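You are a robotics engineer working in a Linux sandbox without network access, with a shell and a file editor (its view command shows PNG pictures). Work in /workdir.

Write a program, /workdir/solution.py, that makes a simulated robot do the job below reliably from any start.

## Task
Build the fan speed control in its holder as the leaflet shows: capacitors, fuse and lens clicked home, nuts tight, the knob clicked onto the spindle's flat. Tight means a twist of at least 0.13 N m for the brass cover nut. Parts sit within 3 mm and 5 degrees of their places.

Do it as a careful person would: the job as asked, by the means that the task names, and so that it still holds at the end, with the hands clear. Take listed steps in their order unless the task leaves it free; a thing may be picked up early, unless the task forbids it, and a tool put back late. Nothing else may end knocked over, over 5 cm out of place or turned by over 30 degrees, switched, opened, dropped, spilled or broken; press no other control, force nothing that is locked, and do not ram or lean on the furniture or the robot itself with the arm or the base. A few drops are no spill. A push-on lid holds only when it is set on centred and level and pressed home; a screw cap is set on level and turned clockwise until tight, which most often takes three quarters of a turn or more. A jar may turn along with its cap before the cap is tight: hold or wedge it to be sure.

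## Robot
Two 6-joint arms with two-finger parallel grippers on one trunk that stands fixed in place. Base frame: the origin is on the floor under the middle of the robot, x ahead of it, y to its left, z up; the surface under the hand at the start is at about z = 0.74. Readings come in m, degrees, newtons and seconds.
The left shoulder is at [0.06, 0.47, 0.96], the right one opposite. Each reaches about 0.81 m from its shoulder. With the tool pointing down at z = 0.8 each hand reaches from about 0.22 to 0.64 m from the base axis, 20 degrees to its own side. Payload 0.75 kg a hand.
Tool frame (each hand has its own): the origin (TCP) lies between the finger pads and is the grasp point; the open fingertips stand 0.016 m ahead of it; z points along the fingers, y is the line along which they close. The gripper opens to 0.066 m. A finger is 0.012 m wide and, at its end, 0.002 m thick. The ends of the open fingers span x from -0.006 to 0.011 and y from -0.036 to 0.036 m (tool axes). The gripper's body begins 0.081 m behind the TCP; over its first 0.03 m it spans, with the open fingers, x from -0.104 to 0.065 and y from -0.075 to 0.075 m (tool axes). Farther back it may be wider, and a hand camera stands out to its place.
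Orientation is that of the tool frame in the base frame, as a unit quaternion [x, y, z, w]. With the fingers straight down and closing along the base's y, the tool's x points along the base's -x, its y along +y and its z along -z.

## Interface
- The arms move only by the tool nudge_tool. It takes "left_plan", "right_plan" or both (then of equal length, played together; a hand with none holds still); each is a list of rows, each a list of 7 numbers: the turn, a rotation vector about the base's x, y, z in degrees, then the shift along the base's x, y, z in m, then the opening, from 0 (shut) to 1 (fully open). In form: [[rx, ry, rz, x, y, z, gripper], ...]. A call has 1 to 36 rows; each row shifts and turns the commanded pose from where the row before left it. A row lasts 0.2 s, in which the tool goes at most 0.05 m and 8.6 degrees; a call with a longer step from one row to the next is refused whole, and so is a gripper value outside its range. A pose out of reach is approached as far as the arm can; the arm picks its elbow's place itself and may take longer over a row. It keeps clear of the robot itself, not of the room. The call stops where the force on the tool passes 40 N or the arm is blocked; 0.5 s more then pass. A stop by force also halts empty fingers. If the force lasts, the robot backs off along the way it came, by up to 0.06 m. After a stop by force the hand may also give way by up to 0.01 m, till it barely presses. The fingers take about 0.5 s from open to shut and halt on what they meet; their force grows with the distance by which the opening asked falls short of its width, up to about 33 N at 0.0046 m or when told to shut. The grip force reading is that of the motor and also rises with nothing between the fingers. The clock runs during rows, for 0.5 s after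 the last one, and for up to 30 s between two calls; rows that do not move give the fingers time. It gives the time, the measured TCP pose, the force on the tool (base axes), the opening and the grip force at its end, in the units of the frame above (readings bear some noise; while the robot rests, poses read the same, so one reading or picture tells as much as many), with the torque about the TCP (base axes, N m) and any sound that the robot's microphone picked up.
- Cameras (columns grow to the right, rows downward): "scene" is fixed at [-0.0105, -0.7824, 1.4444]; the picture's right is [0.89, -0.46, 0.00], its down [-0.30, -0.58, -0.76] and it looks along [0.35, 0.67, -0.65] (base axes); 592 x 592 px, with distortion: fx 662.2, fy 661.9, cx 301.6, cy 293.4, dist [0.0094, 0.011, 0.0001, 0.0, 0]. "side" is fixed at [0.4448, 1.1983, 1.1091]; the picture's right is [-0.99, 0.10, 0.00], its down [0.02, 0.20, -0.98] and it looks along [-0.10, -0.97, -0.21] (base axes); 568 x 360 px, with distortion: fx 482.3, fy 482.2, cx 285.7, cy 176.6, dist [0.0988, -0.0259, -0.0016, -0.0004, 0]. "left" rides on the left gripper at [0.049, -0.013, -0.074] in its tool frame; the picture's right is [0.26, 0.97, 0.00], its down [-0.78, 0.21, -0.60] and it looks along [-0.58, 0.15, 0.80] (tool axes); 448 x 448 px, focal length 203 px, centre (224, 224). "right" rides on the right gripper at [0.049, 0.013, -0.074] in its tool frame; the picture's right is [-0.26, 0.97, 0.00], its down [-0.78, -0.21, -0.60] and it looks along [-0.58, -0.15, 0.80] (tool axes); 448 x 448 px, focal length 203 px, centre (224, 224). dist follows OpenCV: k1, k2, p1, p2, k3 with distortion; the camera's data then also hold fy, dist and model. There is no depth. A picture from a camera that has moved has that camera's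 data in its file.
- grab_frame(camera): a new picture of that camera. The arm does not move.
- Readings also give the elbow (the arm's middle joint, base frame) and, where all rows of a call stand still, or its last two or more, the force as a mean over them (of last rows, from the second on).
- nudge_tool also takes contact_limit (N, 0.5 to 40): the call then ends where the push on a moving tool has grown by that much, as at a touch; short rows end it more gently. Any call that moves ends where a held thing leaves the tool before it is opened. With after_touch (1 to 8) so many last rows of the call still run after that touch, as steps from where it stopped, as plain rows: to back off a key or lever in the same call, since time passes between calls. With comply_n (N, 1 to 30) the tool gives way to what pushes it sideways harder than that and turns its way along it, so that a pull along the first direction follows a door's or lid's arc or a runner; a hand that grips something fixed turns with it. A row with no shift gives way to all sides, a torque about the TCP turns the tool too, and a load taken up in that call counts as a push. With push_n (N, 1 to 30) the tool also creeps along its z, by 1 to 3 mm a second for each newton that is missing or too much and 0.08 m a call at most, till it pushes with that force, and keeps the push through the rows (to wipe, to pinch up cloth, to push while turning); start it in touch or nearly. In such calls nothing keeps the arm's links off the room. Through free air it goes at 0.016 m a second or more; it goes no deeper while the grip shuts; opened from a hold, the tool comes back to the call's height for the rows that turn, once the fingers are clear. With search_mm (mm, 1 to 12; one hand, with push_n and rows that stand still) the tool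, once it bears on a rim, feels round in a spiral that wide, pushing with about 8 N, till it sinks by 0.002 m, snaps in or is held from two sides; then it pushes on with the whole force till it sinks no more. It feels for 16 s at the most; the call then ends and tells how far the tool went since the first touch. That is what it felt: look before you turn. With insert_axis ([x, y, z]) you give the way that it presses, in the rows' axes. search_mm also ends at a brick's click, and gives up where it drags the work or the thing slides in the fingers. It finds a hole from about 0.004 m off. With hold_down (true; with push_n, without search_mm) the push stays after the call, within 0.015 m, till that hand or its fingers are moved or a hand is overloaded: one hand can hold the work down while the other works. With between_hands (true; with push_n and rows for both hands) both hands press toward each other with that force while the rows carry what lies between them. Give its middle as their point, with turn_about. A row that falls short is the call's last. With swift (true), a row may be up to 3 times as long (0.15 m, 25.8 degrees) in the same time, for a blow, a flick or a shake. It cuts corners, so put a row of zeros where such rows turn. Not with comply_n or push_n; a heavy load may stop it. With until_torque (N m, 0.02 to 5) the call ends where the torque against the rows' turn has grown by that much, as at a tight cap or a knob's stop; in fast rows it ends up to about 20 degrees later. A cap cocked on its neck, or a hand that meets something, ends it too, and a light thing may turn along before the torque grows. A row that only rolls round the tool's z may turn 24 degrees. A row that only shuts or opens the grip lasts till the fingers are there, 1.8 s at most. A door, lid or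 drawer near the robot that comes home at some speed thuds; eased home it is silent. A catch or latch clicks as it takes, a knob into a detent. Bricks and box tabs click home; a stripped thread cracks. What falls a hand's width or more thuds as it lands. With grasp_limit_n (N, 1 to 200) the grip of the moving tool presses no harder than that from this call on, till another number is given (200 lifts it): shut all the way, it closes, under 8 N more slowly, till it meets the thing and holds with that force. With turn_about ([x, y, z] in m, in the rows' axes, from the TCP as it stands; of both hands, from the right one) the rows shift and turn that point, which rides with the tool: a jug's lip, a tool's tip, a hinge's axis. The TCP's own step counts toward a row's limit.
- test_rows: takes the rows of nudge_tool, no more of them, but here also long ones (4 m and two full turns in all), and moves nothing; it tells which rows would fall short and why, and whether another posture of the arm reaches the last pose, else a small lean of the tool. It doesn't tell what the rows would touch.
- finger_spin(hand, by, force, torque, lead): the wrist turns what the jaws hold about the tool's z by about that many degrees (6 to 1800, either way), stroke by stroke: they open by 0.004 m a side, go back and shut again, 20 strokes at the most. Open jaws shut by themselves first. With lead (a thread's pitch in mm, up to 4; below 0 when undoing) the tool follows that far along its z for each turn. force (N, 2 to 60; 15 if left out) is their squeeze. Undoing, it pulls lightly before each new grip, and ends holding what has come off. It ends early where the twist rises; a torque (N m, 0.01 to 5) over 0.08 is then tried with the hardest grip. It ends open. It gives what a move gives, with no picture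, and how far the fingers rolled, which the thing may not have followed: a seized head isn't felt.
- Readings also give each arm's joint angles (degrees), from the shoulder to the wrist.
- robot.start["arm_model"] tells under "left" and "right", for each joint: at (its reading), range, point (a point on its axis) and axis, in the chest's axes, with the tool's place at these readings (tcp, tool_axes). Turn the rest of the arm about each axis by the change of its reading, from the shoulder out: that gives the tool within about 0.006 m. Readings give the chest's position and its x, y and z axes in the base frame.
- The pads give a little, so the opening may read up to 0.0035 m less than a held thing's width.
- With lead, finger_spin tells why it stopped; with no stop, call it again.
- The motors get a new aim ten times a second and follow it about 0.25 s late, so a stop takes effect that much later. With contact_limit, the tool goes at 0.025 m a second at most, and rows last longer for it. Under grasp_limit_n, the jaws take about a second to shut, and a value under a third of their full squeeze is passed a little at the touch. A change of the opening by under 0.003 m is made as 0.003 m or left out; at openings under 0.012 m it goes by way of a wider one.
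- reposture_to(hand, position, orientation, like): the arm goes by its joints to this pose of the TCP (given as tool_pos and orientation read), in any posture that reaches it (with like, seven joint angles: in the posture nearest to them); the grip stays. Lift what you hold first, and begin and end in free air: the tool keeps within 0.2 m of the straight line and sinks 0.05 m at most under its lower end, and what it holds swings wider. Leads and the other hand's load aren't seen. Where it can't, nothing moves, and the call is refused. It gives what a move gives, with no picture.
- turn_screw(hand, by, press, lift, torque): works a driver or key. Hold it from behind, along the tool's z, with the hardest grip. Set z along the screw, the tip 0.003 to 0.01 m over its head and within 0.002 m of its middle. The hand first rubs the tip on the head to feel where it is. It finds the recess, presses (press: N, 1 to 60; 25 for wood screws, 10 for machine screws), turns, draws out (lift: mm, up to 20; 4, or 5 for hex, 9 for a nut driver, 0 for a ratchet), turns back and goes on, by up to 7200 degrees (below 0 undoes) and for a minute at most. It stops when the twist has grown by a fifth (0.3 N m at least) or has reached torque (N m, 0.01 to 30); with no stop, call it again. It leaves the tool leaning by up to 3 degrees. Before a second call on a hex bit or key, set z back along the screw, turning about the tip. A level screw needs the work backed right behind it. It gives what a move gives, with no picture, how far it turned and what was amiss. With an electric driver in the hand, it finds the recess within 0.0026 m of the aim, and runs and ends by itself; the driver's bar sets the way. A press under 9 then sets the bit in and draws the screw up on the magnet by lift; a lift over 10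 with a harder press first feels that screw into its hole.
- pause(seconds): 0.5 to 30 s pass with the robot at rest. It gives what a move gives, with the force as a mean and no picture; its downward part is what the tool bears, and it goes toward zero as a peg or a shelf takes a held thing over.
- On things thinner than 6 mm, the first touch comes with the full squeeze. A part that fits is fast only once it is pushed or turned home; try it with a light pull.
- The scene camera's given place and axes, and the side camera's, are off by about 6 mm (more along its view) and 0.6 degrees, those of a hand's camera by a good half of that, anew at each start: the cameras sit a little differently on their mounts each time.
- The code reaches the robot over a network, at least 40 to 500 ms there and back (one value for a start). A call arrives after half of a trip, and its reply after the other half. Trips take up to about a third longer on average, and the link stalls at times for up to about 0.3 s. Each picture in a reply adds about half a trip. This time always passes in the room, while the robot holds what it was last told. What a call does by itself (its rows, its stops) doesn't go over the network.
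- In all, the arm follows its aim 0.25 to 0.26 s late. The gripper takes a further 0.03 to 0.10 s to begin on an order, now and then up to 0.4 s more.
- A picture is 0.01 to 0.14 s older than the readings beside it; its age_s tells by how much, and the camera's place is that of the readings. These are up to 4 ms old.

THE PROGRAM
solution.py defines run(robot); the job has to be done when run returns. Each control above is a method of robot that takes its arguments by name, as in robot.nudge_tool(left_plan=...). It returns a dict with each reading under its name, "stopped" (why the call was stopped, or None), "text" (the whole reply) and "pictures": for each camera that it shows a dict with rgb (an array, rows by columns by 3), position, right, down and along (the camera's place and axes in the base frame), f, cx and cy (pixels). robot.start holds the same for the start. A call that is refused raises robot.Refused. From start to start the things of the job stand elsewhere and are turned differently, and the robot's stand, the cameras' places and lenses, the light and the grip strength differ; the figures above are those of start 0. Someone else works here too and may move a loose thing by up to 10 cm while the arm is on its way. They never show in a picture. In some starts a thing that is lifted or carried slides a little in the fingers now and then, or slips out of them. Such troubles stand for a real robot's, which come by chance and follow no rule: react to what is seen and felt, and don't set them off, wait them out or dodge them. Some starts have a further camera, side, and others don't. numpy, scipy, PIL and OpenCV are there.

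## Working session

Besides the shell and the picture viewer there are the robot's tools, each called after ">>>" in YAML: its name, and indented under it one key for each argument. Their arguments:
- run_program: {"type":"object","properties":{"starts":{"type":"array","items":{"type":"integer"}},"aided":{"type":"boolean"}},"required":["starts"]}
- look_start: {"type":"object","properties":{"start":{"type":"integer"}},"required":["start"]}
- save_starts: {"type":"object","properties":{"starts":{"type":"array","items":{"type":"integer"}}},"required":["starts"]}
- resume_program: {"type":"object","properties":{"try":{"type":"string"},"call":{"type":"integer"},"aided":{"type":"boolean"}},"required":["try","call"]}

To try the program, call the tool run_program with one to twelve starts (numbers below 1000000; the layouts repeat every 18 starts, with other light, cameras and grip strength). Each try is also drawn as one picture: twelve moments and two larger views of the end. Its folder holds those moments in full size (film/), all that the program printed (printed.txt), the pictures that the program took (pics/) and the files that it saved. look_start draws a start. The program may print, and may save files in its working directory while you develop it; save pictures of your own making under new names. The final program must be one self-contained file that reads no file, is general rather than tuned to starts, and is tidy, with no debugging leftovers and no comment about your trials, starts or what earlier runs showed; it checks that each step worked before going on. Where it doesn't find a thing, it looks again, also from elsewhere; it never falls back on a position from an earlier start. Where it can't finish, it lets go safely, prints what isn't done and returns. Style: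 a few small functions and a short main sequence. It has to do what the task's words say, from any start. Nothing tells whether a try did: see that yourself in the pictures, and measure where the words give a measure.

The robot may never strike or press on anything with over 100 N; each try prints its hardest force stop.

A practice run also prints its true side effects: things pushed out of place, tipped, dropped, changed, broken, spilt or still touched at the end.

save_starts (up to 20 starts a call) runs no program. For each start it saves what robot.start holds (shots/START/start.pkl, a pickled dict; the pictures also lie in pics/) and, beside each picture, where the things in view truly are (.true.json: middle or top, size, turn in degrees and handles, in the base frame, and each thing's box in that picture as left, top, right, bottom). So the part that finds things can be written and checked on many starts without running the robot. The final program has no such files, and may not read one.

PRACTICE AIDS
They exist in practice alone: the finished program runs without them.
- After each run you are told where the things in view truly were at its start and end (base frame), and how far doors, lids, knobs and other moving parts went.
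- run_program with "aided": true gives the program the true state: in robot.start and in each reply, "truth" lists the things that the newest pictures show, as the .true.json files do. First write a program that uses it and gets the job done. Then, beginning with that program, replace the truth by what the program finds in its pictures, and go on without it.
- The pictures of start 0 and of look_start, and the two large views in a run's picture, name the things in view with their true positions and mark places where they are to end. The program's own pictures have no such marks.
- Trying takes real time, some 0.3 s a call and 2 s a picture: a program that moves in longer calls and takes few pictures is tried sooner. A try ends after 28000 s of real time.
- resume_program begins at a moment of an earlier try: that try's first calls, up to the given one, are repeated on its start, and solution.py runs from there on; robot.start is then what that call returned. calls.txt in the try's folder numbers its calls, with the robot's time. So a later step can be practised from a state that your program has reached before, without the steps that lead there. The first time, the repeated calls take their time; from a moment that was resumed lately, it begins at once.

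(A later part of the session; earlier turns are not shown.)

```bash
cd /workdir; python3 -c "
import json,glob,collections,pickle
names=collections.Counter()
for i in range(18):
  for f in sorted(glob.glob(f'shots/{i}/pics/*.true.json')):
    for t in json.load(open(f))['things']:
      if 'size' not in t or 'handles' in t:
        if names[t['name']]==0: print(i,t)
      names[t['name']]+=1
print(names)
for i in range(18):
  d=pickle.load(open(f'shots/{i}/start.pkl','rb'))
  print(i,d['left_tool_pos'],d['right_tool_pos'],d['chest position'],list(d['pictures']),d['pictures']['scene']['position'],d['pictures']['scene']['f'],d['pictures']['right']['f'],d['pictures']['right']['rgb'].shape, d['arm_model']['right']['point'][1])
"; python3 -m pip list 2>/dev/null | head -50; python3 -c "import mujoco"; python3 -c "import torch"; python3 -c "import sklearn"; python3 -c "import matplotlib"; which gcc g++ cc; python3 -V
```

```text
3 {'name': 'light switch rocker', 'centre': [0.636, -0.55, 1.193], 'handles': [[0.637, -0.55, 1.173]], 'moves': 'turns', 'axis': [0.0, -1.0, 0.0], 'pivot': [0.637, -0.55, 1.193], 'now': 7.0, 'shut_open': [-7.0, 7.0]}
Counter({'brass cover nut': 144, 'white contact disc': 72, 'wiper spindle': 72, 'pressure spring': 72, 'cream cover': 72, 'red film capacitor': 72, 'yellow film capacitor': 72, 'blue film capacitor': 72, 'porcelain fuse carrier': 72, 'red lamp lens': 72, 'black pointer knob': 72, 'speed control base': 72, 'speed control leaflet': 72, 'speed control parts board': 72, 'light switch rocker': 4})
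0 [0.3281, 0.1321, 1.0014] [0.2694, -0.1054, 1.0753] [-0.0003, -0.0001, 0.9601] ['scene', 'right', 'left', 'side'] [-0.0105 -0.7824  1.4444] 662.2 203.0 (448, 448, 3) [0.06, -0.47, 0.0]
1 [0.3335, 0.1164, 0.9938] [0.324, -0.1406, 1.0326] [-0.0, 0.0001, 0.9598] ['scene', 'right', 'left', 'side'] [ 0.6031 -0.5488  1.605 ] 567.0 203.0 (448, 448, 3) [0.06, -0.47, 0.0]
2 [0.3378, 0.1031, 1.0129] [0.3547, -0.2208, 1.0654] [-0.0002, -0.0001, 0.96] ['scene', 'right', 'left', 'side'] [ 0.5439 -0.7267  1.4856] 577.4 203.0 (448, 448, 3) [0.06, -0.47, 0.0]
3 [0.3475, 0.0624, 1.0271] [0.3449, -0.2361, 1.061] [-0.0001, 0.0, 0.96] ['scene', 'right', 'left', 'side'] [ 0.0294 -1.1191  1.6355] 798.9 203.0 (448, 448, 3) [0.06, -0.47, 0.0]
4 [0.3043, 0.1815, 1.0728] [0.3385, -0.0954, 0.9793] [0.0, 0.0, 0.96] ['scene', 'right', 'left', 'side'] [0.3368 0.7105 1.5297] 605.0 203.0 (448, 448, 3) [0.06, -0.47, 0.0]
5 [0.2841, 0.0555, 1.0591] [0.3572, -0.2935, 1.005] [-0.0002, 0.0001, 0.96] ['scene', 'right', 'left', 'side'] [ 0.1532 -0.8519  1.4029] 725.9 203.0 (448, 448, 3) [0.06, -0.47, 0.0]
6 [0.3905, 0.1471, 0.9567] [0.4234, -0.3092, 1.0574] [0.0, -0.0, 0.9599] ['scene', 'right', 'left', 'side'] [ 0.183  -0.8191  1.4583] 798.9 203.0 (448, 448, 3) [0.06, -0.47, 0.0]
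7 [0.3284, 0.1307, 1.0038] [0.3197, -0.1501, 1.0056] [0.0, 0.0, 0.9598] ['scene', 'right', 'left', 'side'] [0.194  0.7155 1.469 ] 631.4 203.0 (448, 448, 3) [0.06, -0.47, 0.0]
8 [0.3519, -0.0138, 0.9547] [0.4177, -0.4325, 1.0097] [-0.0, -0.0, 0.96] ['scene', 'right', 'left', 'side'] [-0.3089  0.578   1.7763] 798.9 203.0 (448, 448, 3) [0.06, -0.47, 0.0]
9 [0.3642, 0.204, 1.0063] [0.3273, -0.1321, 0.9892] [-0.0001, -0.0, 0.9599] ['scene', 'right', 'left', 'side'] [ 0.3475 -0.8074  1.8496] 740.0 203.0 (448, 448, 3) [0.06, -0.47, 0.0]
10 [0.2811, 0.0685, 1.0567] [0.4112, -0.2135, 0.9975] [-0.0, 0.0001, 0.9599] ['scene', 'right', 'left', 'side'] [ 0.1781 -0.6591  1.5643] 597.0 203.0 (448, 448, 3) [0.06, -0.47, 0.0]
11 [0.3283, 0.1312, 1.0434] [0.3638, -0.2051, 1.019] [-0.0, 0.0, 0.9598] ['scene', 'right', 'left', 'side'] [ 0.5249 -0.8438  1.9031] 749.5 203.0 (448, 448, 3) [0.06, -0.47, 0.0]
12 [0.2761, 0.0865, 1.0494] [0.3689, -0.1948, 0.9858] [-0.0001, -0.0001, 0.9599] ['scene', 'right', 'left', 'side'] [-0.1405 -1.3627  1.8452] 798.9 203.0 (448, 448, 3) [0.06, -0.47, 0.0]
13 [0.3329, 0.1184, 0.9915] [0.3787, -0.2793, 0.9845] [-0.0001, 0.0001, 0.9599] ['scene', 'right', 'left', 'side'] [0.1784 0.0508 1.8162] 582.3 203.0 (448, 448, 3) [0.06, -0.47, 0.0]
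14 [0.3385, 0.1007, 0.9882] [0.3585, -0.2641, 1.087] [0.0002, 0.0, 0.9601] ['scene', 'right', 'left', 'side'] [ 0.5849 -1.1641  1.5928] 798.9 203.0 (448, 448, 3) [0.06, -0.47, 0.0]
15 [0.2842, 0.0559, 1.069] [0.3179, -0.1543, 1.0645] [-0.0, 0.0001, 0.9601] ['scene', 'right', 'left', 'side'] [ 0.5436 -0.8106  1.3953] 586.5 203.0 (448, 448, 3) [0.06, -0.47, 0.0]
16 [0.2741, 0.0924, 1.0556] [0.272, -0.097, 1.0534] [0.0001, 0.0, 0.9601] ['scene', 'right', 'left', 'side'] [0.1906 0.6677 1.4458] 623.4 203.0 (448, 448, 3) [0.06, -0.47, 0.0]
17 [0.3457, 0.0677, 0.9775] [0.4297, -0.277, 1.0202] [-0.0, -0.0, 0.9599] ['scene', 'right', 'left', 'side'] [-0.0384 -0.9087  1.7912] 798.9 203.0 (448, 448, 3) [0.06, -0.47, 0.0]
Python 3.13.15Traceback (most recent call last):
  File "<string>", line 1, in <module>
    import torch
ModuleNotFoundError: No module named 'torch'
Traceback (most recent call last):
  File "<string>", line 1, in <module>
    import sklearn
ModuleNotFoundError: No module named 'sklearn'
Traceback (most recent call last):
  File "<string>", line 1, in <module>
    import matplotlib
ModuleNotFoundError: No module named 'matplotlib'
which: no gcc in (/usr/local/sbin:/usr/local/bin:/usr/sbin:/usr/bin:/sbin:/bin)
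which: no g++ in (/usr/local/sbin:/usr/local/bin:/usr/sbin:/usr/bin:/sbin:/bin)
which: no cc in (/usr/local/sbin:/usr/local/bin:/usr/sbin:/usr/bin:/sbin:/bin)
```

>>> look_start:
  start: 13

```text
clock: 0.0
left_tool_pos: [0.3329, 0.1184, 0.9915]
left_orientation: [0.002, 1.0, 0.009, -0.006]
left_force: [0.3, 0.2, -0.1]
left_torque: [0.0, 0.0, 0.05]
left_gripper_width: 0.0659
left_grasp_force: 0.1
left_joint angles: [52.2, 18.4, 0.0, 78.3, 0.0, 84.6, 51.9]
left_elbow: [0.1529, 0.3501, 1.2259]
right_tool_pos: [0.3787, -0.2793, 0.9845]
right_orientation: [-0.002, 1.0, -0.006, -0.009]
right_force: [-0.2, 0.8, -0.3]
right_torque: [0.02, 0.0, 0.05]
right_gripper_width: 0.0659
right_grasp_force: 0.0
right_joint angles: [30.9, 4.7, 0.0, 98.8, -0.1, 77.8, 30.6]
right_elbow: [0.132, -0.427, 1.2539]
chest position: [-0.0001, 0.0001, 0.9599]
chest axes: [[1.0, 0.0, 0.0], [0.0, 1.0, 0.0], [0.0, 0.0, 1.0]]
pictures: runs/002_start13/pics/000_scene.png, runs/002_start13/pics/000_right.png, runs/002_start13/pics/000_left.png, runs/002_start13/pics/000_side.png
```

```bash
cd /workdir; cat > solution.py <<'EOF'
import numpy as np, time, pickle
from scipy.spatial.transform import Rotation as Rot
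DOWN = np.diag([-1.,1,-1])
def pose(r,h): return np.array(r[h+'_tool_pos']), Rot.from_quat(r[h+'_orientation']).as_matrix()
def go(robot, st, h, p, R, g=1):
    p0,R0 = pose(st[0],h)
    rv = Rot.from_matrix(R@R0.T).as_rotvec(degrees=True); d=np.array(p)-p0
    n=int(max(np.linalg.norm(d)/0.03,np.linalg.norm(rv)/6))+1
    t=time.time()
    r=robot.nudge_tool(**{h+'_plan':[[*(rv/n),*(d/n),g]]*n})
    st[0]=r
    p1,R1=pose(r,h)
    print('go',np.round((p1-p)*1000,1),np.round(Rot.from_matrix(R1@R.T).as_rotvec(degrees=True),2),r['stopped'],list(r['pictures']),r['clock'],round(time.time()-t,2),r[h+'_force'])
    return r
def run(robot):
    st=[robot.start]
    print([a for a in dir(robot) if not a.startswith('_')])
    r=go(robot,st,'left',[0.3,0.3,1.0],DOWN)
    print(r['text'])
    R=Rot.from_euler('y',-32,degrees=True).as_matrix()@DOWN
    for (y,z) in [(-0.07,0.92),(-0.2,0.92),(-0.2,0.86),(-0.07,0.85),(0.06,0.85),(0.06,0.92)]:
        x=0.506+(z-0.74)*0.41-0.075
        go(robot,st,'right',[x,y,z],R)
        t=time.time()
        r=robot.grab_frame(camera='right')
        print('grab',time.time()-t,list(r))
    print(r['text'])
EOF
```

```text
(no output)
```

>>> run_program:
  starts: [0]
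  aided: true

```text
start 0: the program ran to its end; ended at 15 s after 13 calls; force stops 0; side effects: none; picture: runs/003_start0/film.png
truly, at the start (base frame, m): white contact disc middle [0.331, 0.109, 0.744], turned 63.0 degrees; wiper spindle middle [0.313, -0.277, 0.781], turned 120.0 degrees; pressure spring middle [0.466, -0.449, 0.748], turned -44.0 degrees; cream cover middle [0.468, 0.299, 0.763], turned 19.0 degrees; red film capacitor middle [0.258, -0.293, 0.745], turned 155.0 degrees; yellow film capacitor middle [0.296, -0.087, 0.746], turned 49.0 degrees; blue film capacitor middle [0.323, -0.168, 0.747], turned 113.0 degrees; porcelain fuse carrier middle [0.412, -0.508, 0.746], turned -106.0 degrees; brass cover nut middle [0.293, -0.433, 0.749], turned -112.0 degrees; brass cover nut middle [0.445, -0.26, 0.749], turned 38.0 degrees; red lamp lens middle [0.486, -0.341, 0.747], turned -94.0 degrees; black pointer knob middle [0.339, -0.477, 0.756], turned -93.0 degrees; speed control base middle [0.415, -0.07, 0.779], turned -90.0 degrees; speed control leaflet middle [0.567, -0.07, 0.887], turned -88.0 degrees; speed control parts board middle [0.368, -0.339, 0.751], turned -80.0 degrees
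truly, at the end (base frame, m): white contact disc middle [0.331, 0.109, 0.744], turned 63.0 degrees; wiper spindle middle [0.313, -0.277, 0.781], turned 120.0 degrees; pressure spring middle [0.466, -0.449, 0.748], turned -44.0 degrees; cream cover middle [0.468, 0.299, 0.763], turned 19.0 degrees; red film capacitor middle [0.258, -0.293, 0.745], turned 155.0 degrees; yellow film capacitor middle [0.296, -0.087, 0.746], turned 49.0 degrees; blue film capacitor middle [0.323, -0.168, 0.747], turned 113.0 degrees; porcelain fuse carrier middle [0.412, -0.508, 0.746], turned -106.0 degrees; brass cover nut middle [0.293, -0.433, 0.749], turned -112.0 degrees; brass cover nut middle [0.445, -0.26, 0.749], turned 38.0 degrees; red lamp lens middle [0.486, -0.341, 0.747], turned -94.0 degrees; black pointer knob middle [0.339, -0.477, 0.756], turned -93.0 degrees; speed control leaflet middle [0.567, -0.07, 0.887], turned -88.0 degrees; speed control base middle [0.415, -0.07, 0.779], turned -90.0 degrees; speed control parts board middle [0.368, -0.339, 0.751], turned -80.0 degrees
['Refused', 'start']
go [-0.3 -2.   3.6] [-0.23  0.23  0.11] None [] 1.9 1.4 [3.9, -4.0, 1.6]
clock: 1.9
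left_tool_pos: [0.2997, 0.298, 1.0036]
left_orientation: [-0.001, 1.0, -0.002, -0.002]
left_force: [3.9, -4.0, 1.6]
left_torque: [0.1, 0.02, 0.07]
left_gripper_width: 0.0659
left_grasp_force: 0.1
left_joint angles: [35.5, -10.8, 0.0, 112.9, 0.3, 78.1, 35.5]
left_elbow: [0.062, 0.4687, 1.266]
right_tool_pos: [0.2696, -0.1047, 1.0751]
right_orientation: [-0.002, 1.0, -0.008, -0.005]
right_force: [1.8, 3.7, 2.5]
right_torque: [-0.09, -0.01, 0.0]
right_gripper_width: 0.0659
right_grasp_force: 0.1
right_joint angles: [60.1, 13.4, 0.0, 69.6, 0.1, 98.1, 59.9]
right_elbow: [0.123, -0.3601, 1.238]
left joints allow a turn about the tool's z of: [210.0, -140.0]
chest position: [-0.0003, -0.0001, 0.9601]
chest axes: [[1.0, 0.0, 0.0], [0.0, 1.0, 0.0], [0.0, 0.0, 1.0]]
go [-7.  -3.2 -4.6] [-0.5   1.15  0.93] None [] 4.7 1.53 [-6.6, -9.0, -1.6]
grab 0.6405739784240723 ['stopped', 'text', 'taken', 'truth', 'pictures']
go [ 4.4  3.9 -5.5] [ 0.16 -0.05 -0.55] None [] 7.0 1.41 [6.9, 6.3, -2.1]
grab 0.5090985298156738 ['stopped', 'text', 'taken', 'truth', 'pictures']
go [ 2.4 -4.8 10.8] [ 0.49 -0.74 -0.46] None [] 8.8 1.18 [3.9, 2.0, 0.7]
grab 0.6355226039886475 ['stopped', 'text', 'taken', 'truth', 'pictures']
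go [-5.9 -1.9 -4.3] [-0.2   0.09  0.3 ] None [] 11.1 1.36 [-5.6, -7.2, 0.6]
grab 0.8622786998748779 ['stopped', 'text', 'taken', 'truth', 'pictures']
go [  4.7 -15.7   0.5] [ 0.11 -0.41  0.03] None [] 13.4 1.09 [-2.8, -4.2, 1.6]
grab 0.5758106708526611 ['stopped', 'text', 'taken', 'truth', 'pictures']
go [-25.1 -16.6 -68.9] [-0.39 -0.05  0.13] None [] 14.8 0.9 [-2.8, -4.6, -0.2]
grab 0.7765548229217529 ['stopped', 'text', 'taken', 'truth', 'pictures']
taken
```

```bash
cd /workdir; ls -R runs/003_start0; cat runs/003_start0/calls.txt; cat runs/003_start0/pics/*right.json; python3 -c "
import cv2,glob,numpy as np
fs=sorted(glob.glob('runs/003_start0/pics/*right.png'))[-6:]
ims=[cv2.resize(cv2.imread(f)[::-1,::-1],None,fx=1.5,fy=1.5,interpolation=cv2.INTER_CUBIC) for f in fs]
cv2.imwrite('tmp/a.png',np.vstack([np.hstack(ims[:3]),np.hstack(ims[3:])]))
"
```

```text
runs/003_start0:
calls.txt
film
film.png
pics
printed.txt
solution.py

runs/003_start0/film:
00_0s.png
01_0s.png
02_5s.png
03_5s.png
04_5s.png
05_5s.png
06_11s.png
07_11s.png
08_11s.png
09_11s.png
10_15s.png
11_15s.png

runs/003_start0/pics:
000_left.json
000_left.png
000_right.json
000_right.png
000_scene.json
000_scene.png
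000_side.json
000_side.png
003_right.json
003_right.png
006_right.json
006_right.png
008_right.json
008_right.png
011_right.json
011_right.png
013_right.json
013_right.png
015_right.json
015_right.png
1 1.9 s nudge_tool
2 4.7 s nudge_tool
3 5.0 s grab_frame
4 7.0 s nudge_tool
5 7.3 s grab_frame
6 8.8 s nudge_tool
7 9.2 s grab_frame
8 11.1 s nudge_tool
9 11.4 s grab_frame
10 13.4 s nudge_tool
11 13.7 s grab_frame
12 14.8 s nudge_tool
13 15.2 s grab_frame
{"position": [0.2213, -0.0909, 1.1491], "right": [0.254, 0.967, -0.0203], "down": [0.7834, -0.1935, 0.5905], "along": [0.5671, -0.1659, -0.8067], "f": 203.0, "cx": 224.0, "cy": 224.0, "age_s": 0.02}{"position": [0.418, -0.0603, 0.9531], "right": [0.2029, 0.9712, 0.1254], "down": [0.3602, -0.1931, 0.9127], "along": [0.9105, -0.1401, -0.389], "f": 203.0, "cx": 224.0, "cy": 224.0, "age_s": 0.026}{"position": [0.4283, -0.1822, 0.9514], "right": [0.2281, 0.9632, 0.1418], "down": [0.3392, -0.2151, 0.9158], "along": [0.9126, -0.1608, -0.3759], "f": 203.0, "cx": 224.0, "cy": 224.0, "age_s": 0.047}{"position": [0.4011, -0.1919, 0.9058], "right": [0.223, 0.9635, 0.1477], "down": [0.3294, -0.2172, 0.9189], "along": [0.9175, -0.1562, -0.3658], "f": 203.0, "cx": 224.0, "cy": 224.0, "age_s": 0.021}{"position": [0.3899, -0.0585, 0.8826], "right": [0.2146, 0.9678, 0.1321], "down": [0.3444, -0.2015, 0.917], "along": [0.914, -0.1513, -0.3765], "f": 203.0, "cx": 224.0, "cy": 224.0, "age_s": 0.042}{"position": [0.4, 0.0577, 0.8881], "right": [0.2175, 0.9653, 0.1445], "down": [0.3336, -0.2127, 0.9185], "along": [0.9173, -0.1515, -0.3683], "f": 203.0, "cx": 224.0, "cy": 224.0, "age_s": 0.023}{"position": [0.399, 0.0563, 0.8876], "right": [0.2167, 0.9674, 0.1308], "down": [0.3412, -0.2005, 0.9183], "along": [0.9147, -0.1544, -0.3735], "f": 203.0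, "cx": 224.0, "cy": 224.0, "age_s": 0.033}
```

View /workdir/tmp/a.png

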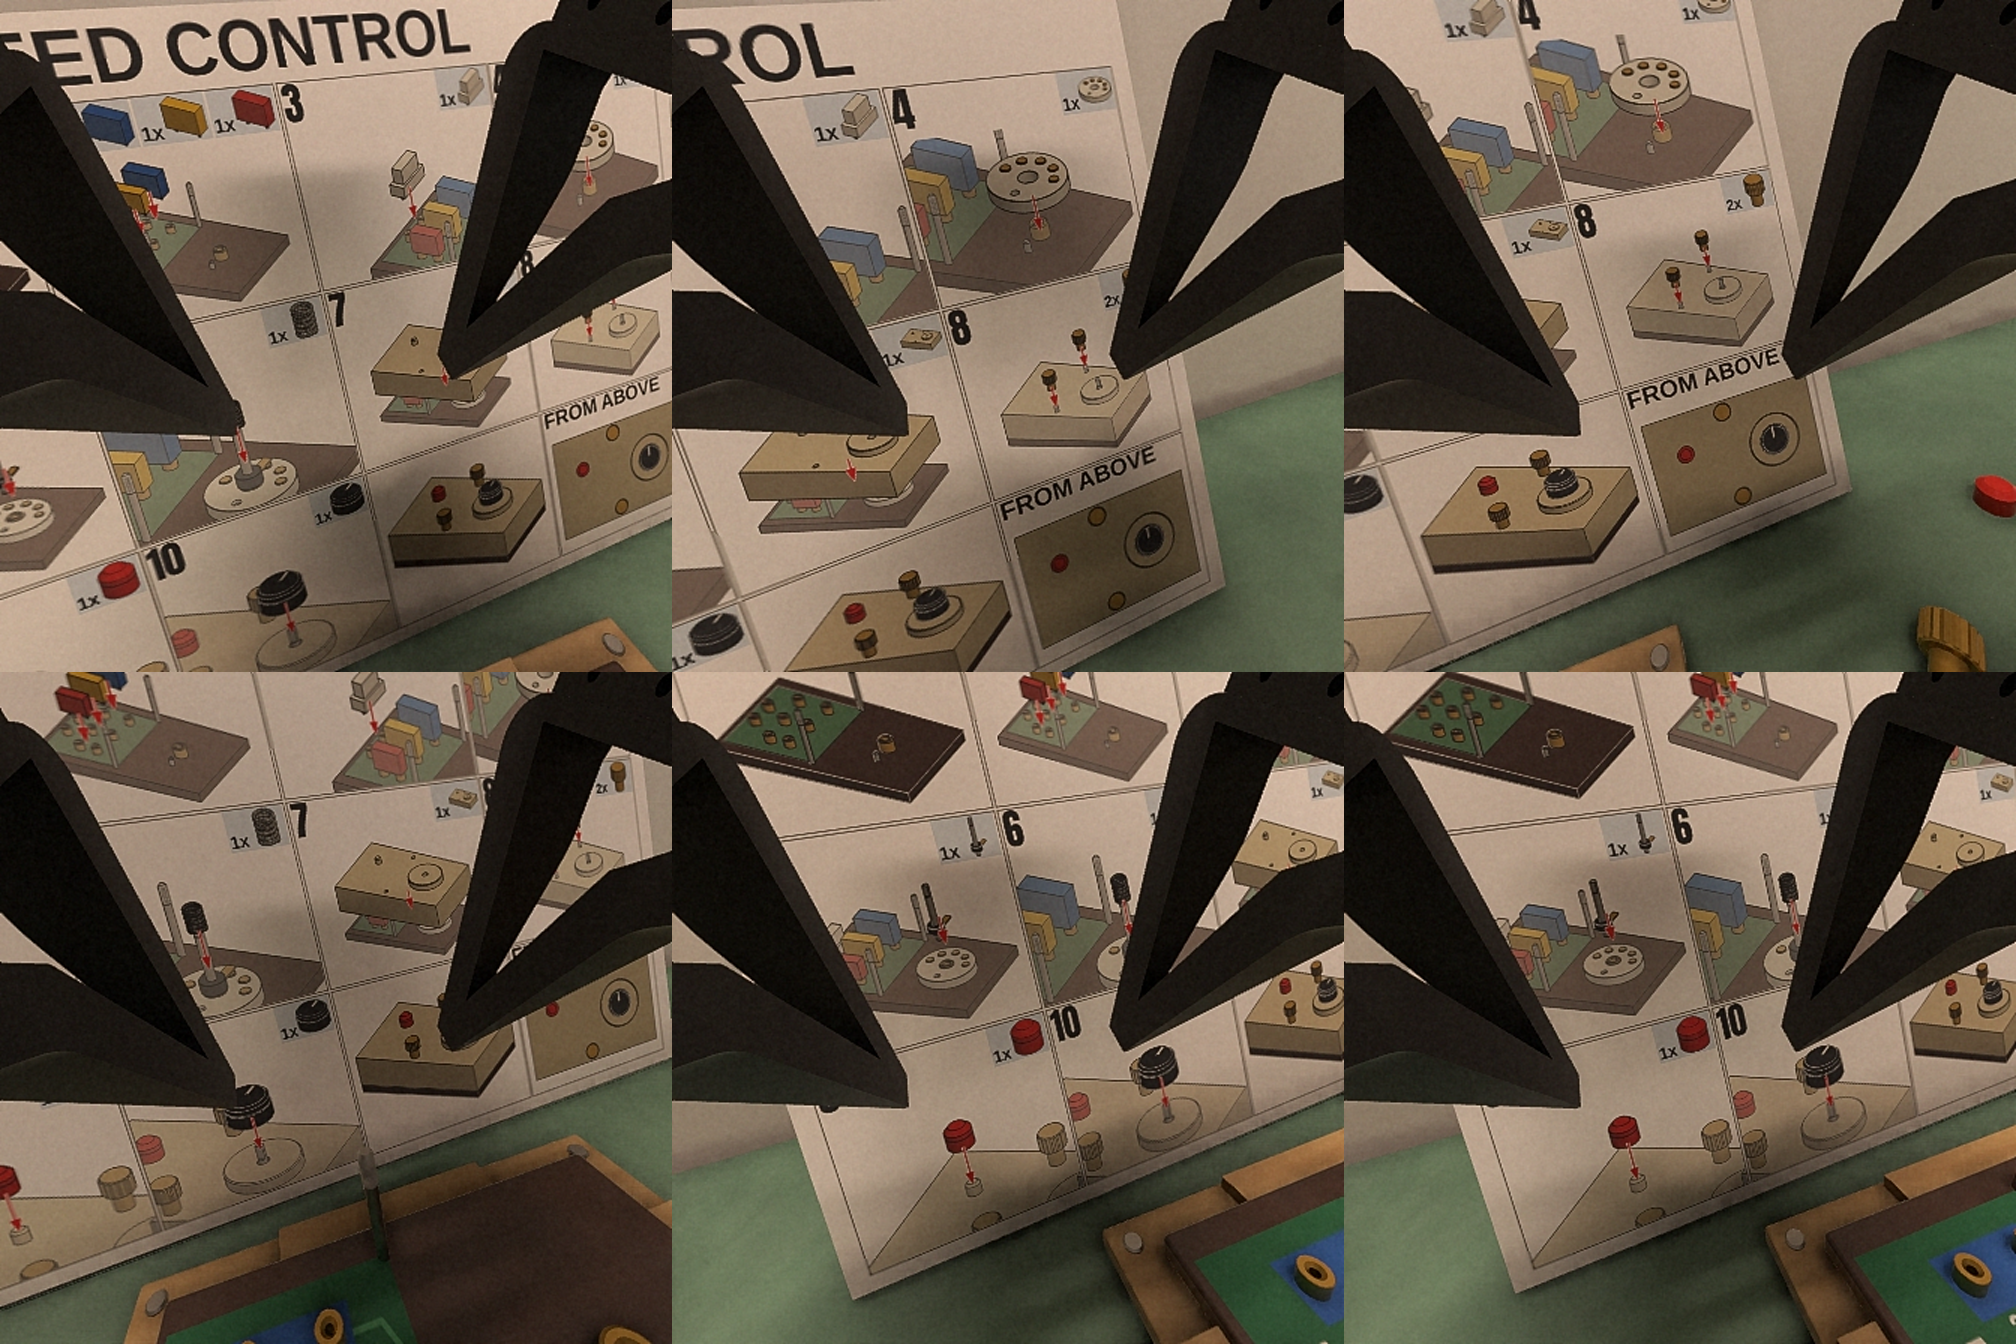

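```bash
cd /workdir; cat > x_base.py <<'EOF'
import numpy as np, time, pickle, cv2
from scipy.spatial.transform import Rotation as Rot
np.set_printoptions(suppress=True, linewidth=200)
DOWN = np.diag([-1.,1,-1])
def rot(ax,deg): return Rot.from_euler(ax,deg,degrees=True).as_matrix()
def tool(yaw,tilt=0): return rot('z',yaw)@rot('y',-tilt)@DOWN
LOG=[]
class Hand:
    def __init__(s,robot,h):
        s.robot,s.h=robot,h; s.read(robot.start); s.cp,s.cR=s.p.copy(),s.R.copy(); s.g=1
    def read(s,r):
        s.r=r; s.p=np.array(r[s.h+'_tool_pos']); s.R=Rot.from_quat(r[s.h+'_orientation']).as_matrix()
        s.q=np.array(r[s.h+'_joint angles']); s.F=np.array(r[s.h+'_force']); s.T=np.array(r[s.h+'_torque']); s.w=r[s.h+'_gripper_width']
    def path(s,poses,**kw):
        rows=[]
        for p,R in poses:
            rows.append([*Rot.from_matrix(R@s.cR.T).as_rotvec(degrees=True),*(p-s.cp),s.g]); s.cp,s.cR=np.array(p,float),R
        r=s.robot.nudge_tool(**{s.h+'_plan':rows},**kw); s.read(r)
        LOG.append(dict(kind='move',h=s.h,cp=s.cp,cR=s.cR,p=s.p,R=s.R,q=s.q,F=s.F,T=s.T,w=s.w,stopped=r['stopped'],t=r['clock']))
        return r
    def go(s,p,R=None,step=0.04,**kw):
        R=s.cR if R is None else R
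        rv=Rot.from_matrix(R@s.cR.T).as_rotvec(); d=np.array(p)-s.cp
        n=int(max(np.linalg.norm(d)/step,np.degrees(np.linalg.norm(rv))/8))+1
        r=s.path([(s.cp+d*k/n,Rot.from_rotvec(rv*k/n).as_matrix()@s.cR) for k in range(1,n+1)],**kw)
        return r
    def show(s,tag=''):
        print(tag,'p',np.round(s.p*1000,1),'err',np.round((s.p-s.cp)*1000,1),np.round(Rot.from_matrix(s.R@s.cR.T).as_rotvec(degrees=True),2),'F',s.F,'T',s.T,'q',s.q[[0,1,3,4,5,6]],s.w,s.r['stopped'])
    def snap(s,tag=''):
        r=s.robot.grab_frame(camera=s.h); pic=r['pictures'][s.h]
        LOG.append(dict(kind='pic',tag=tag,h=s.h,pic=pic,p=s.p,R=s.R,q=s.q,w=s.w,F=s.F,truth=r.get('truth')))
        return pic
def dump(): pickle.dump(LOG,open('log.pkl','wb'))
EOF
cat x_base.py - > solution.py <<'EOF'
def run(robot):
    L,Rh=Hand(robot,'left'),Hand(robot,'right')
    L.go([0.3,0.3,1.0],DOWN)
    H=Rh
    R=tool(0,0)
    p=np.array([0.39,-0.05,0.84])
    H.go(p,R); H.show('start'); H.snap('base')
    for ax in range(3):
        for sg in (1,-1):
            for k in range(6):
                p[ax]+=sg*0.003
                H.go(p); H.show('ax%d %d'%(ax,sg))
            H.snap('base')
    # views of the base
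    for (x,y,z,yaw,tilt) in [(0.40,-0.04,0.82,0,-20),(0.40,-0.10,0.81,0,-20),(0.41,-0.04,0.82,0,20),(0.41,-0.07,0.83,60,10),(0.41,-0.07,0.83,90,30),(0.41,-0.10,0.80,60,30)]:
        H.go([x,y,z],tool(yaw,tilt)); H.show(); H.snap('base')
    H.go([0.33,-0.1,0.88],tool(0,0))
    for name,(x,y,z) in dict(yellow=(296,-87,746),blue=(323,-168,747),spindle=(313,-277,800),red=(258,-293,745),nut=(293,-433,749),knob=(339,-477,756),fuse=(412,-508,746),spring=(466,-449,748),lens=(486,-341,747)).items():
        for yaw,tilt in ((0,0),(60,25)):
            H.go([x/1000,y/1000,max(0.85,z/1000+.04)],tool(yaw,tilt))
            H.go([x/1000,y/1000,z/1000+.04],tool(yaw,tilt)); H.snap(name)
            H.go([x/1000,y/1000,0.85],tool(yaw,tilt))
    H=L
    for name,(x,y,z) in dict(disc=(331,109,744),cover=(468,299,790)).items():
        for yaw,tilt in ((0,0),(-60,25)):
            H.go([x/1000,y/1000,0.87],tool(yaw,tilt))
            H.go([x/1000,y/1000,z/1000+.04],tool(yaw,tilt)); H.snap(name)
            H.go([x/1000,y/1000,0.87],tool(yaw,tilt))
    dump()
EOF
```

```text
(no output)
```

>>> run_program:
  starts: [0]

```text
start 0: the program ran to its end; ended at 177 s after 146 calls; force stops 0; side effects: none; picture: runs/004_start0/film.png
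truly, at the start (base frame, m): white contact disc middle [0.331, 0.109, 0.744], turned 63.0 degrees; wiper spindle middle [0.313, -0.277, 0.781], turned 120.0 degrees; pressure spring middle [0.466, -0.449, 0.748], turned -44.0 degrees; cream cover middle [0.468, 0.299, 0.763], turned 19.0 degrees; red film capacitor middle [0.258, -0.293, 0.745], turned 155.0 degrees; yellow film capacitor middle [0.296, -0.087, 0.746], turned 49.0 degrees; blue film capacitor middle [0.323, -0.168, 0.747], turned 113.0 degrees; porcelain fuse carrier middle [0.412, -0.508, 0.746], turned -106.0 degrees; brass cover nut middle [0.293, -0.433, 0.749], turned -112.0 degrees; brass cover nut middle [0.445, -0.26, 0.749], turned 38.0 degrees; red lamp lens middle [0.486, -0.341, 0.747], turned -94.0 degrees; black pointer knob middle [0.339, -0.477, 0.756], turned -93.0 degrees; speed control base middle [0.415, -0.07, 0.779], turned -90.0 degrees; speed control leaflet middle [0.567, -0.07, 0.887], turned -88.0 degrees; speed control parts board middle [0.368, -0.339, 0.751], turned -80.0 degrees
truly, at the end (base frame, m): white contact disc middle [0.331, 0.109, 0.744], turned 63.0 degrees; wiper spindle middle [0.313, -0.277, 0.781], turned 120.0 degrees; pressure spring middle [0.466, -0.449, 0.748], turned -44.0 degrees; cream cover middle [0.468, 0.299, 0.763], turned 19.0 degrees; red film capacitor middle [0.258, -0.293, 0.745], turned 155.0 degrees; yellow film capacitor middle [0.296, -0.087, 0.746], turned 49.0 degrees; blue film capacitor middle [0.323, -0.168, 0.747], turned 113.0 degrees; porcelain fuse carrier middle [0.412, -0.508, 0.746], turned -106.0 degrees; brass cover nut middle [0.293, -0.433, 0.749], turned -112.0 degrees; brass cover nut middle [0.445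, -0.26, 0.749], turned 38.0 degrees; red lamp lens middle [0.486, -0.341, 0.747], turned -94.0 degrees; black pointer knob middle [0.339, -0.477, 0.756], turned -93.0 degrees; speed control parts board middle [0.368, -0.339, 0.751], turned -80.0 degrees; speed control leaflet middle [0.567, -0.07, 0.887], turned -88.0 degrees; speed control base middle [0.416, -0.07, 0.779], turned -90.0 degrees; light switch rocker middle [0.636, -0.55, 1.193], turned to 7.0 degrees (shut -7.0, open 7.0)
truly, parts that move: light switch rocker turns from -7 (shut) to 7 (open) degrees: 7 at the start, 7 to 7 on the way, 7 at the end
[382.7 -54.7 834.1] err [ -7.3  -4.7 -14.9] [-1.03  1.15  0.11] F [ 2.2  3.8 -2.9] T [ 0.02 -0.08 -0.06] q [52.1 43.5 66.6  0.3 71.5 51.8] 0.0659 None
ax2 1 p [382.1 -55.5 837.1] err [ -7.9  -5.5 -14.9] [-1.15  1.26  0.23] F [ 0.7  1.1 -4.1] T [ 0.06 -0.06 -0.04] q [52.1 43.2 66.6  0.3 72.  51.7] 0.0659 None
ax2 1 p [382.3 -55.6 840.3] err [ -7.7  -5.6 -14.7] [-1.15  1.15  0.23] F [ 1.   2.2 -3.1] T [ 0.02 -0.07 -0.02] q [52.  42.8 66.6  0.3 72.2 51.7] 0.0659 None
ax2 1 p [382.3 -55.8 842.2] err [ -7.7  -5.8 -15.8] [-1.15  1.26  0.11] F [-1.8 -1.  -4.4] T [-0.01 -0.08 -0.07] q [52.  42.8 66.2  0.3 72.8 51.7] 0.0659 None
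ax2 -1 p [382.9 -54.7 843. ] err [ -7.1  -4.7 -12. ] [-1.03  1.15  0.11] F [ 0.7  0.8 -3.1] T [-0.08  0.01 -0.04] q [52.  42.7 66.2  0.3 72.5 51.7] 0.0659 None
ax2 -1 p [383.9 -53.7 843. ] err [-6.1 -3.7 -9. ] [-0.69  0.92  0.11] F [ 0.3 -0.1 -1.6] T [-0.1   0.02 -0.05] q [52.  42.7 66.2  0.3 72.2 51.7] 0.0659 None
ax2 -1 p [384.6 -52.7 843.4] err [-5.4 -2.7 -5.6] [-0.34  0.57  0.11] F [0.  1.6 0.4] T [-0.08  0.02  0.01] q [52.  42.7 66.2  0.3 71.9 51.7] 0.0659 None
ax2 -1 p [385.5 -51.9 843.3] err [-4.5 -1.9 -2.7] [-0.11  0.46  0.11] F [-0.1  0.6  1. ] T [-0.06  0.01 -0.01] q [52.  42.7 66.2  0.3 71.5 51.7] 0.0659 None
ax2 -1 p [386.6 -50.4 843.2] err [-3.4 -0.4  0.2] [0.34 0.11 0.11] F [2.3 4.4 0.6] T [-0.09  0.01 -0.07] q [52.  42.7 66.2  0.3 71.  51.7] 0.0659 None
ax2 -1 p [386.7 -50.4 841.5] err [-3.3 -0.4  1.5] [0.46 0.   0.11] F [2.7 3.  1.6] T [-0.09  0.02 -0.06] q [52.  42.7 66.5  0.3 70.4 51.7] 0.0659 None
 p [394.7 -43.3 818.6] err [-5.3 -3.3 -1.4] [-0.21  0.04 -0.54] F [-11.1 -10.8   1.7] T [-0.07 -0.02 -0.08] q [46.6 60.8 38.3 14.5 94.7 46.6] 0.0659 None
 p [ 396.8 -104.2  802.3] err [-3.2 -4.2 -7.7] [-0.44  0.87 -0.5 ] F [ 9.2  8.  -2.4] T [-0.03  0.04 -0.03] q [41.9 51.1 61.1 13.7 84.  39.2] 0.0659 None
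 p [406.  -45.3 809.6] err [ -4.   -5.3 -10.4] [-0.62  1.    0.24] F [ 6.   8.8 -3. ] T [-0.04  0.06  0.07] q [ 56.6  42.5  75.8 -20.2  53.2  67.2] 0.0659 None
 p [401.  -77.1 816.1] err [ -9.   -7.1 -13.9] [-0.99  2.29 -0.11] F [-1.3 -0.5 -2.9] T [-0.01 -0.05 -0.04] q [ 47.8  38.1  80.9   3.9  53.6 -14.1] 0.0659 None
 p [403.9 -71.2 822.8] err [-6.1 -1.2 -7.2] [-0.67  2.18  1.26] F [ 4.6  5.9 -2.1] T [-0.06 -0.03 -0.07] q [ 40.5  34.8  91.   36.5  42.2 -75.1] 0.0659 None
 p [ 408.  -105.9  792.8] err [-2.  -5.9 -7.2] [-0.    1.95  0.74] F [ 5.8  4.1 -4. ] T [0.01 0.01 0.07] q [ 42.2  31.2 105.4  33.5  19.  -47.7] 0.0659 None
```

```bash
cd /workdir; ls runs/004_start0; head -32 runs/004_start0/printed.txt; cat > tl.py <<'EOF'
import pickle,cv2,numpy as np,glob
np.set_printoptions(suppress=True,linewidth=200,precision=4)
def load(run): return pickle.load(open(glob.glob(f'/workdir/runs/{run}*/log.pkl')[0],'rb'))
def pics(run,tag=None): return [e for e in load(run) if e['kind']=='pic' and (tag is None or e['tag']==tag)]
def grid(ims,n,fn='/workdir/tmp/a.png'):
    h=max(i.shape[0] for i in ims); w=max(i.shape[1] for i in ims)
    ims=[np.pad(i,((0,h-i.shape[0]),(0,w-i.shape[1]),(0,0))) for i in ims]
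    while len(ims)%n: ims.append(np.zeros_like(ims[0]))
    cv2.imwrite(fn,np.vstack([np.hstack(ims[k:k+n]) for k in range(0,len(ims),n)])[...,::-1])
def up(im,s): return cv2.resize(im,None,fx=s,fy=s,interpolation=cv2.INTER_CUBIC)
def gam(im,g=0.7): return (255*(im/255.)**g).astype(np.uint8)
EOF
python3 -c "
from tl import *
P=pics('004','base')
grid([up(gam(e['pic']['rgb']),1.4) for e in P[-6:]],3)
"
```

```text
calls.txt
film
film.png
log.pkl
pics
printed.txt
solution.py
start p [383.3 -55.5 839.1] err [-6.7 -5.5 -0.9] [-0.23  0.23  0.11] F [-5.8 -7.6  0.4] T [-0.02  0.03 -0.08] q [52.  42.1 68.1  0.1 70.1 51.8] 0.0659 None
ax0 1 p [385.9 -53.6 839. ] err [-7.1 -3.6 -1. ] [0.11 0.11 0.34] F [-7.7 -7.6  0. ] T [ 0.04 -0.03 -0.09] q [51.9 42.5 67.4  0.1 70.1 51.5] 0.0659 None
ax0 1 p [390.  -53.3 837.8] err [-6.  -3.3 -2.2] [0.11 0.11 0.23] F [-7.1 -8.   0.8] T [ 0.09 -0.04 -0.09] q [51.6 43.2 66.4  0.1 70.5 51.3] 0.0659 None
ax0 1 p [392.2 -53.1 837.9] err [-6.8 -3.1 -2.1] [0.11 0.11 0.34] F [-6.7 -8.5 -0.4] T [ 0.04 -0.05 -0.05] q [51.4 43.6 65.7  0.1 70.8 51. ] 0.0659 None
ax0 1 p [394.8 -53.3 838.6] err [-7.2 -3.3 -1.4] [-0.    0.11  0.23] F [-7.3 -8.9  0.5] T [ 0.01 -0.03 -0.07] q [51.2 43.8 65.   0.1 71.2 50.8] 0.0659 None
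ax0 1 p [397.5 -53.8 839. ] err [-7.5 -3.8 -1. ] [-0.    0.11  0.34] F [-7.1 -8.2 -0.1] T [ 0.04  0.   -0.09] q [50.9 44.1 64.4  0.1 71.6 50.6] 0.0659 None
ax0 1 p [400.6 -54.4 838.7] err [-7.4 -4.4 -1.3] [0.11 0.11 0.34] F [-7.5 -9.2 -0.6] T [ 0.01 -0.05 -0.06] q [50.6 44.5 63.8  0.1 71.8 50.3] 0.0659 None
ax0 -1 p [401.  -54.2 838.8] err [-4.  -4.2 -1.2] [ 0.23 -0.    0.23] F [-1.6 -2.   0.8] T [-0.04  0.03 -0.02] q [50.6 44.5 63.7  0.1 71.7 50.3] 0.0659 None
ax0 -1 p [401.5 -53.6 839. ] err [-0.5 -3.6 -1. ] [ 0.34 -0.11  0.23] F [3.8 4.8 1.2] T [-0.06  0.04  0.11] q [50.6 44.5 63.8  0.1 71.5 50.3] 0.0659 None
ax0 -1 p [399.5 -55.6 834.4] err [ 0.5 -5.6 -5.6] [-0.    0.11  0.11] F [4.8 6.  0.4] T [-0.05  0.04  0.06] q [50.6 44.5 64.7  0.1 70.9 50.4] 0.0659 None
ax0 -1 p [397.  -55.1 832.3] err [ 1.  -5.1 -7.7] [-0.11  0.23  0.11] F [ 5.8  6.9 -1.2] T [-0.07  0.03  0.09] q [50.9 44.4 65.1  0.1 70.7 50.7] 0.0659 None
ax0 -1 p [392.5 -56.8 827.7] err [ -0.5  -6.8 -12.3] [-0.46  0.57  0.11] F [ 8.1  8.3 -1.8] T [-0.01  0.05  0.09] q [51.1 44.3 66.3  0.2 70.2 51. ] 0.0659 None
ax0 -1 p [389.  -56.4 828.7] err [ -1.   -6.4 -11.3] [-0.46  0.57  0.11] F [ 7.9  9.1 -1.5] T [-0.03  0.07  0.09] q [51.4 43.9 67.   0.2 70.  51.2] 0.0659 None
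ax1 1 p [387.2 -56.3 828.6] err [ -2.8  -9.3 -11.4] [-0.69  0.69  0.11] F [-1.3 -3.6 -2.1] T [ 0.09 -0.02  0.09] q [51.6 43.8 67.   0.2 70.2 51.4] 0.0659 None
ax1 1 p [388.4 -53.2 833.1] err [-1.6 -9.2 -6.9] [-0.46  0.34  0.11] F [-3.3 -6.1 -1.1] T [ 0.07 -0.07  0.06] q [51.7 43.8 66.1  0.1 70.6 51.5] 0.0659 None
ax1 1 p [388.2 -48.8 837.4] err [-1.8 -7.8 -2.6] [-0.    0.11  0.11] F [-6.5 -9.1  0.3] T [ 0.06 -0.03  0.07] q [52.  43.8 65.2  0.1 71.  51.8] 0.0659 None
ax1 1 p [389.  -45.6 838.4] err [-1.  -7.6 -1.6] [-0.    0.11  0.11] F [-6.6 -8.8  0.8] T [ 0.07 -0.02  0.04] q [52.2 44.4 64.   0.1 71.7 52. ] 0.0659 None
ax1 1 p [388.7 -42.5 838.1] err [-1.3 -7.5 -1.9] [0.11 0.11 0.11] F [-6.9 -9.5 -0.1] T [ 0.05 -0.05  0.03] q [52.4 44.9 63.   0.1 72.1 52.2] 0.0659 None
ax1 1 p [389.1 -40.5 837.7] err [-0.9 -8.5 -2.3] [0.11 0.11 0.11] F [-6.7 -9.5 -0.2] T [ 0.09 -0.03  0.07] q [52.5 45.4 62.3  0.1 72.4 52.4] 0.0659 None
ax1 -1 p [389.6 -39.4 837.7] err [-0.4 -4.4 -2.3] [ 0.34 -0.11  0.11] F [2.  2.7 0.3] T [ 0.   -0.05  0.01] q [52.5 45.4 62.2  0.1 72.2 52.4] 0.0659 None
ax1 -1 p [387.7 -41.2 834.9] err [-2.3 -3.2 -5.1] [-0.11  0.34 -0.  ] F [5.2 6.1 0.6] T [-0.09  0.   -0.03] q [52.5 45.4 62.7  0.3 72.2 52.4] 0.0659 None
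ax1 -1 p [385.2 -44.4 829.8] err [ -4.8  -3.4 -10.2] [-0.57  0.69 -0.  ] F [ 7.   9.6 -1.8] T [-0.08  0.02 -0.05] q [52.5 45.4 63.8  0.3 71.7 52.4] 0.0659 None
ax1 -1 p [383.6 -46.7 828.4] err [ -6.4  -2.7 -11.6] [-0.69  0.8   0.23] F [ 6.8 10.2 -2.4] T [-0.05 -0.02 -0.11] q [52.5 45.1 64.8  0.3 71.3 52.2] 0.0659 None
ax1 -1 p [384.5 -49.3 828.4] err [ -5.5  -2.3 -11.6] [-0.57  0.8   0.23] F [ 6.5 10.5 -2.4] T [-0.07  0.   -0.07] q [52.2 44.6 65.5  0.3 70.8 52. ] 0.0659 None
ax1 -1 p [384.  -52.3 828.5] err [ -6.   -2.3 -11.5] [-0.57  0.8   0.23] F [ 7.3  9.7 -2.8] T [-0.09 -0.03 -0.04] q [52.1 44.1 66.6  0.3 70.4 51.8] 0.0659 None
ax2 1 p [383.8 -52.8 830.3] err [ -6.2  -2.8 -12.7] [-0.69  0.8   0.23] F [ 5.   8.3 -2.5] T [ 0.01 -0.05 -0.06] q [52.1 43.9 66.6  0.3 70.6 51.8] 0.0659 None
ax2 1 p [383.8 -53.1 833.3] err [ -6.2  -3.1 -12.7] [-0.57  0.8   0.11] F [ 5.9  8.2 -2.5] T [ 0.03 -0.05 -0.04] q [52.1 43.5 66.6  0.3 70.9 51.8] 0.0659 None
ax2 1 p [382.7 -54.7 834.1] err [ -7.3  -4.7 -14.9] [-1.03  1.15  0.11] F [ 2.2  3.8 -2.9] T [ 0.02 -0.08 -0.06] q [52.1 43.5 66.6  0.3 71.5 51.8] 0.0659 None
ax2 1 p [382.1 -55.5 837.1] err [ -7.9  -5.5 -14.9] [-1.15  1.26  0.23] F [ 0.7  1.1 -4.1] T [ 0.06 -0.06 -0.04] q [52.1 43.2 66.6  0.3 72.  51.7] 0.0659 None
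ax2 1 p [382.3 -55.6 840.3] err [ -7.7  -5.6 -14.7] [-1.15  1.15  0.23] F [ 1.   2.2 -3.1] T [ 0.02 -0.07 -0.02] q [52.  42.8 66.6  0.3 72.2 51.7] 0.0659 None
ax2 1 p [382.3 -55.8 842.2] err [ -7.7  -5.8 -15.8] [-1.15  1.26  0.11] F [-1.8 -1.  -4.4] T [-0.01 -0.08 -0.07] q [52.  42.8 66.2  0.3 72.8 51.7] 0.0659 None
ax2 -1 p [382.9 -54.7 843. ] err [ -7.1  -4.7 -12. ] [-1.03  1.15  0.11] F [ 0.7  0.8 -3.1] T [-0.08  0.01 -0.04] q [52.  42.7 66.2  0.3 72.5 51.7] 0.0659 None
```

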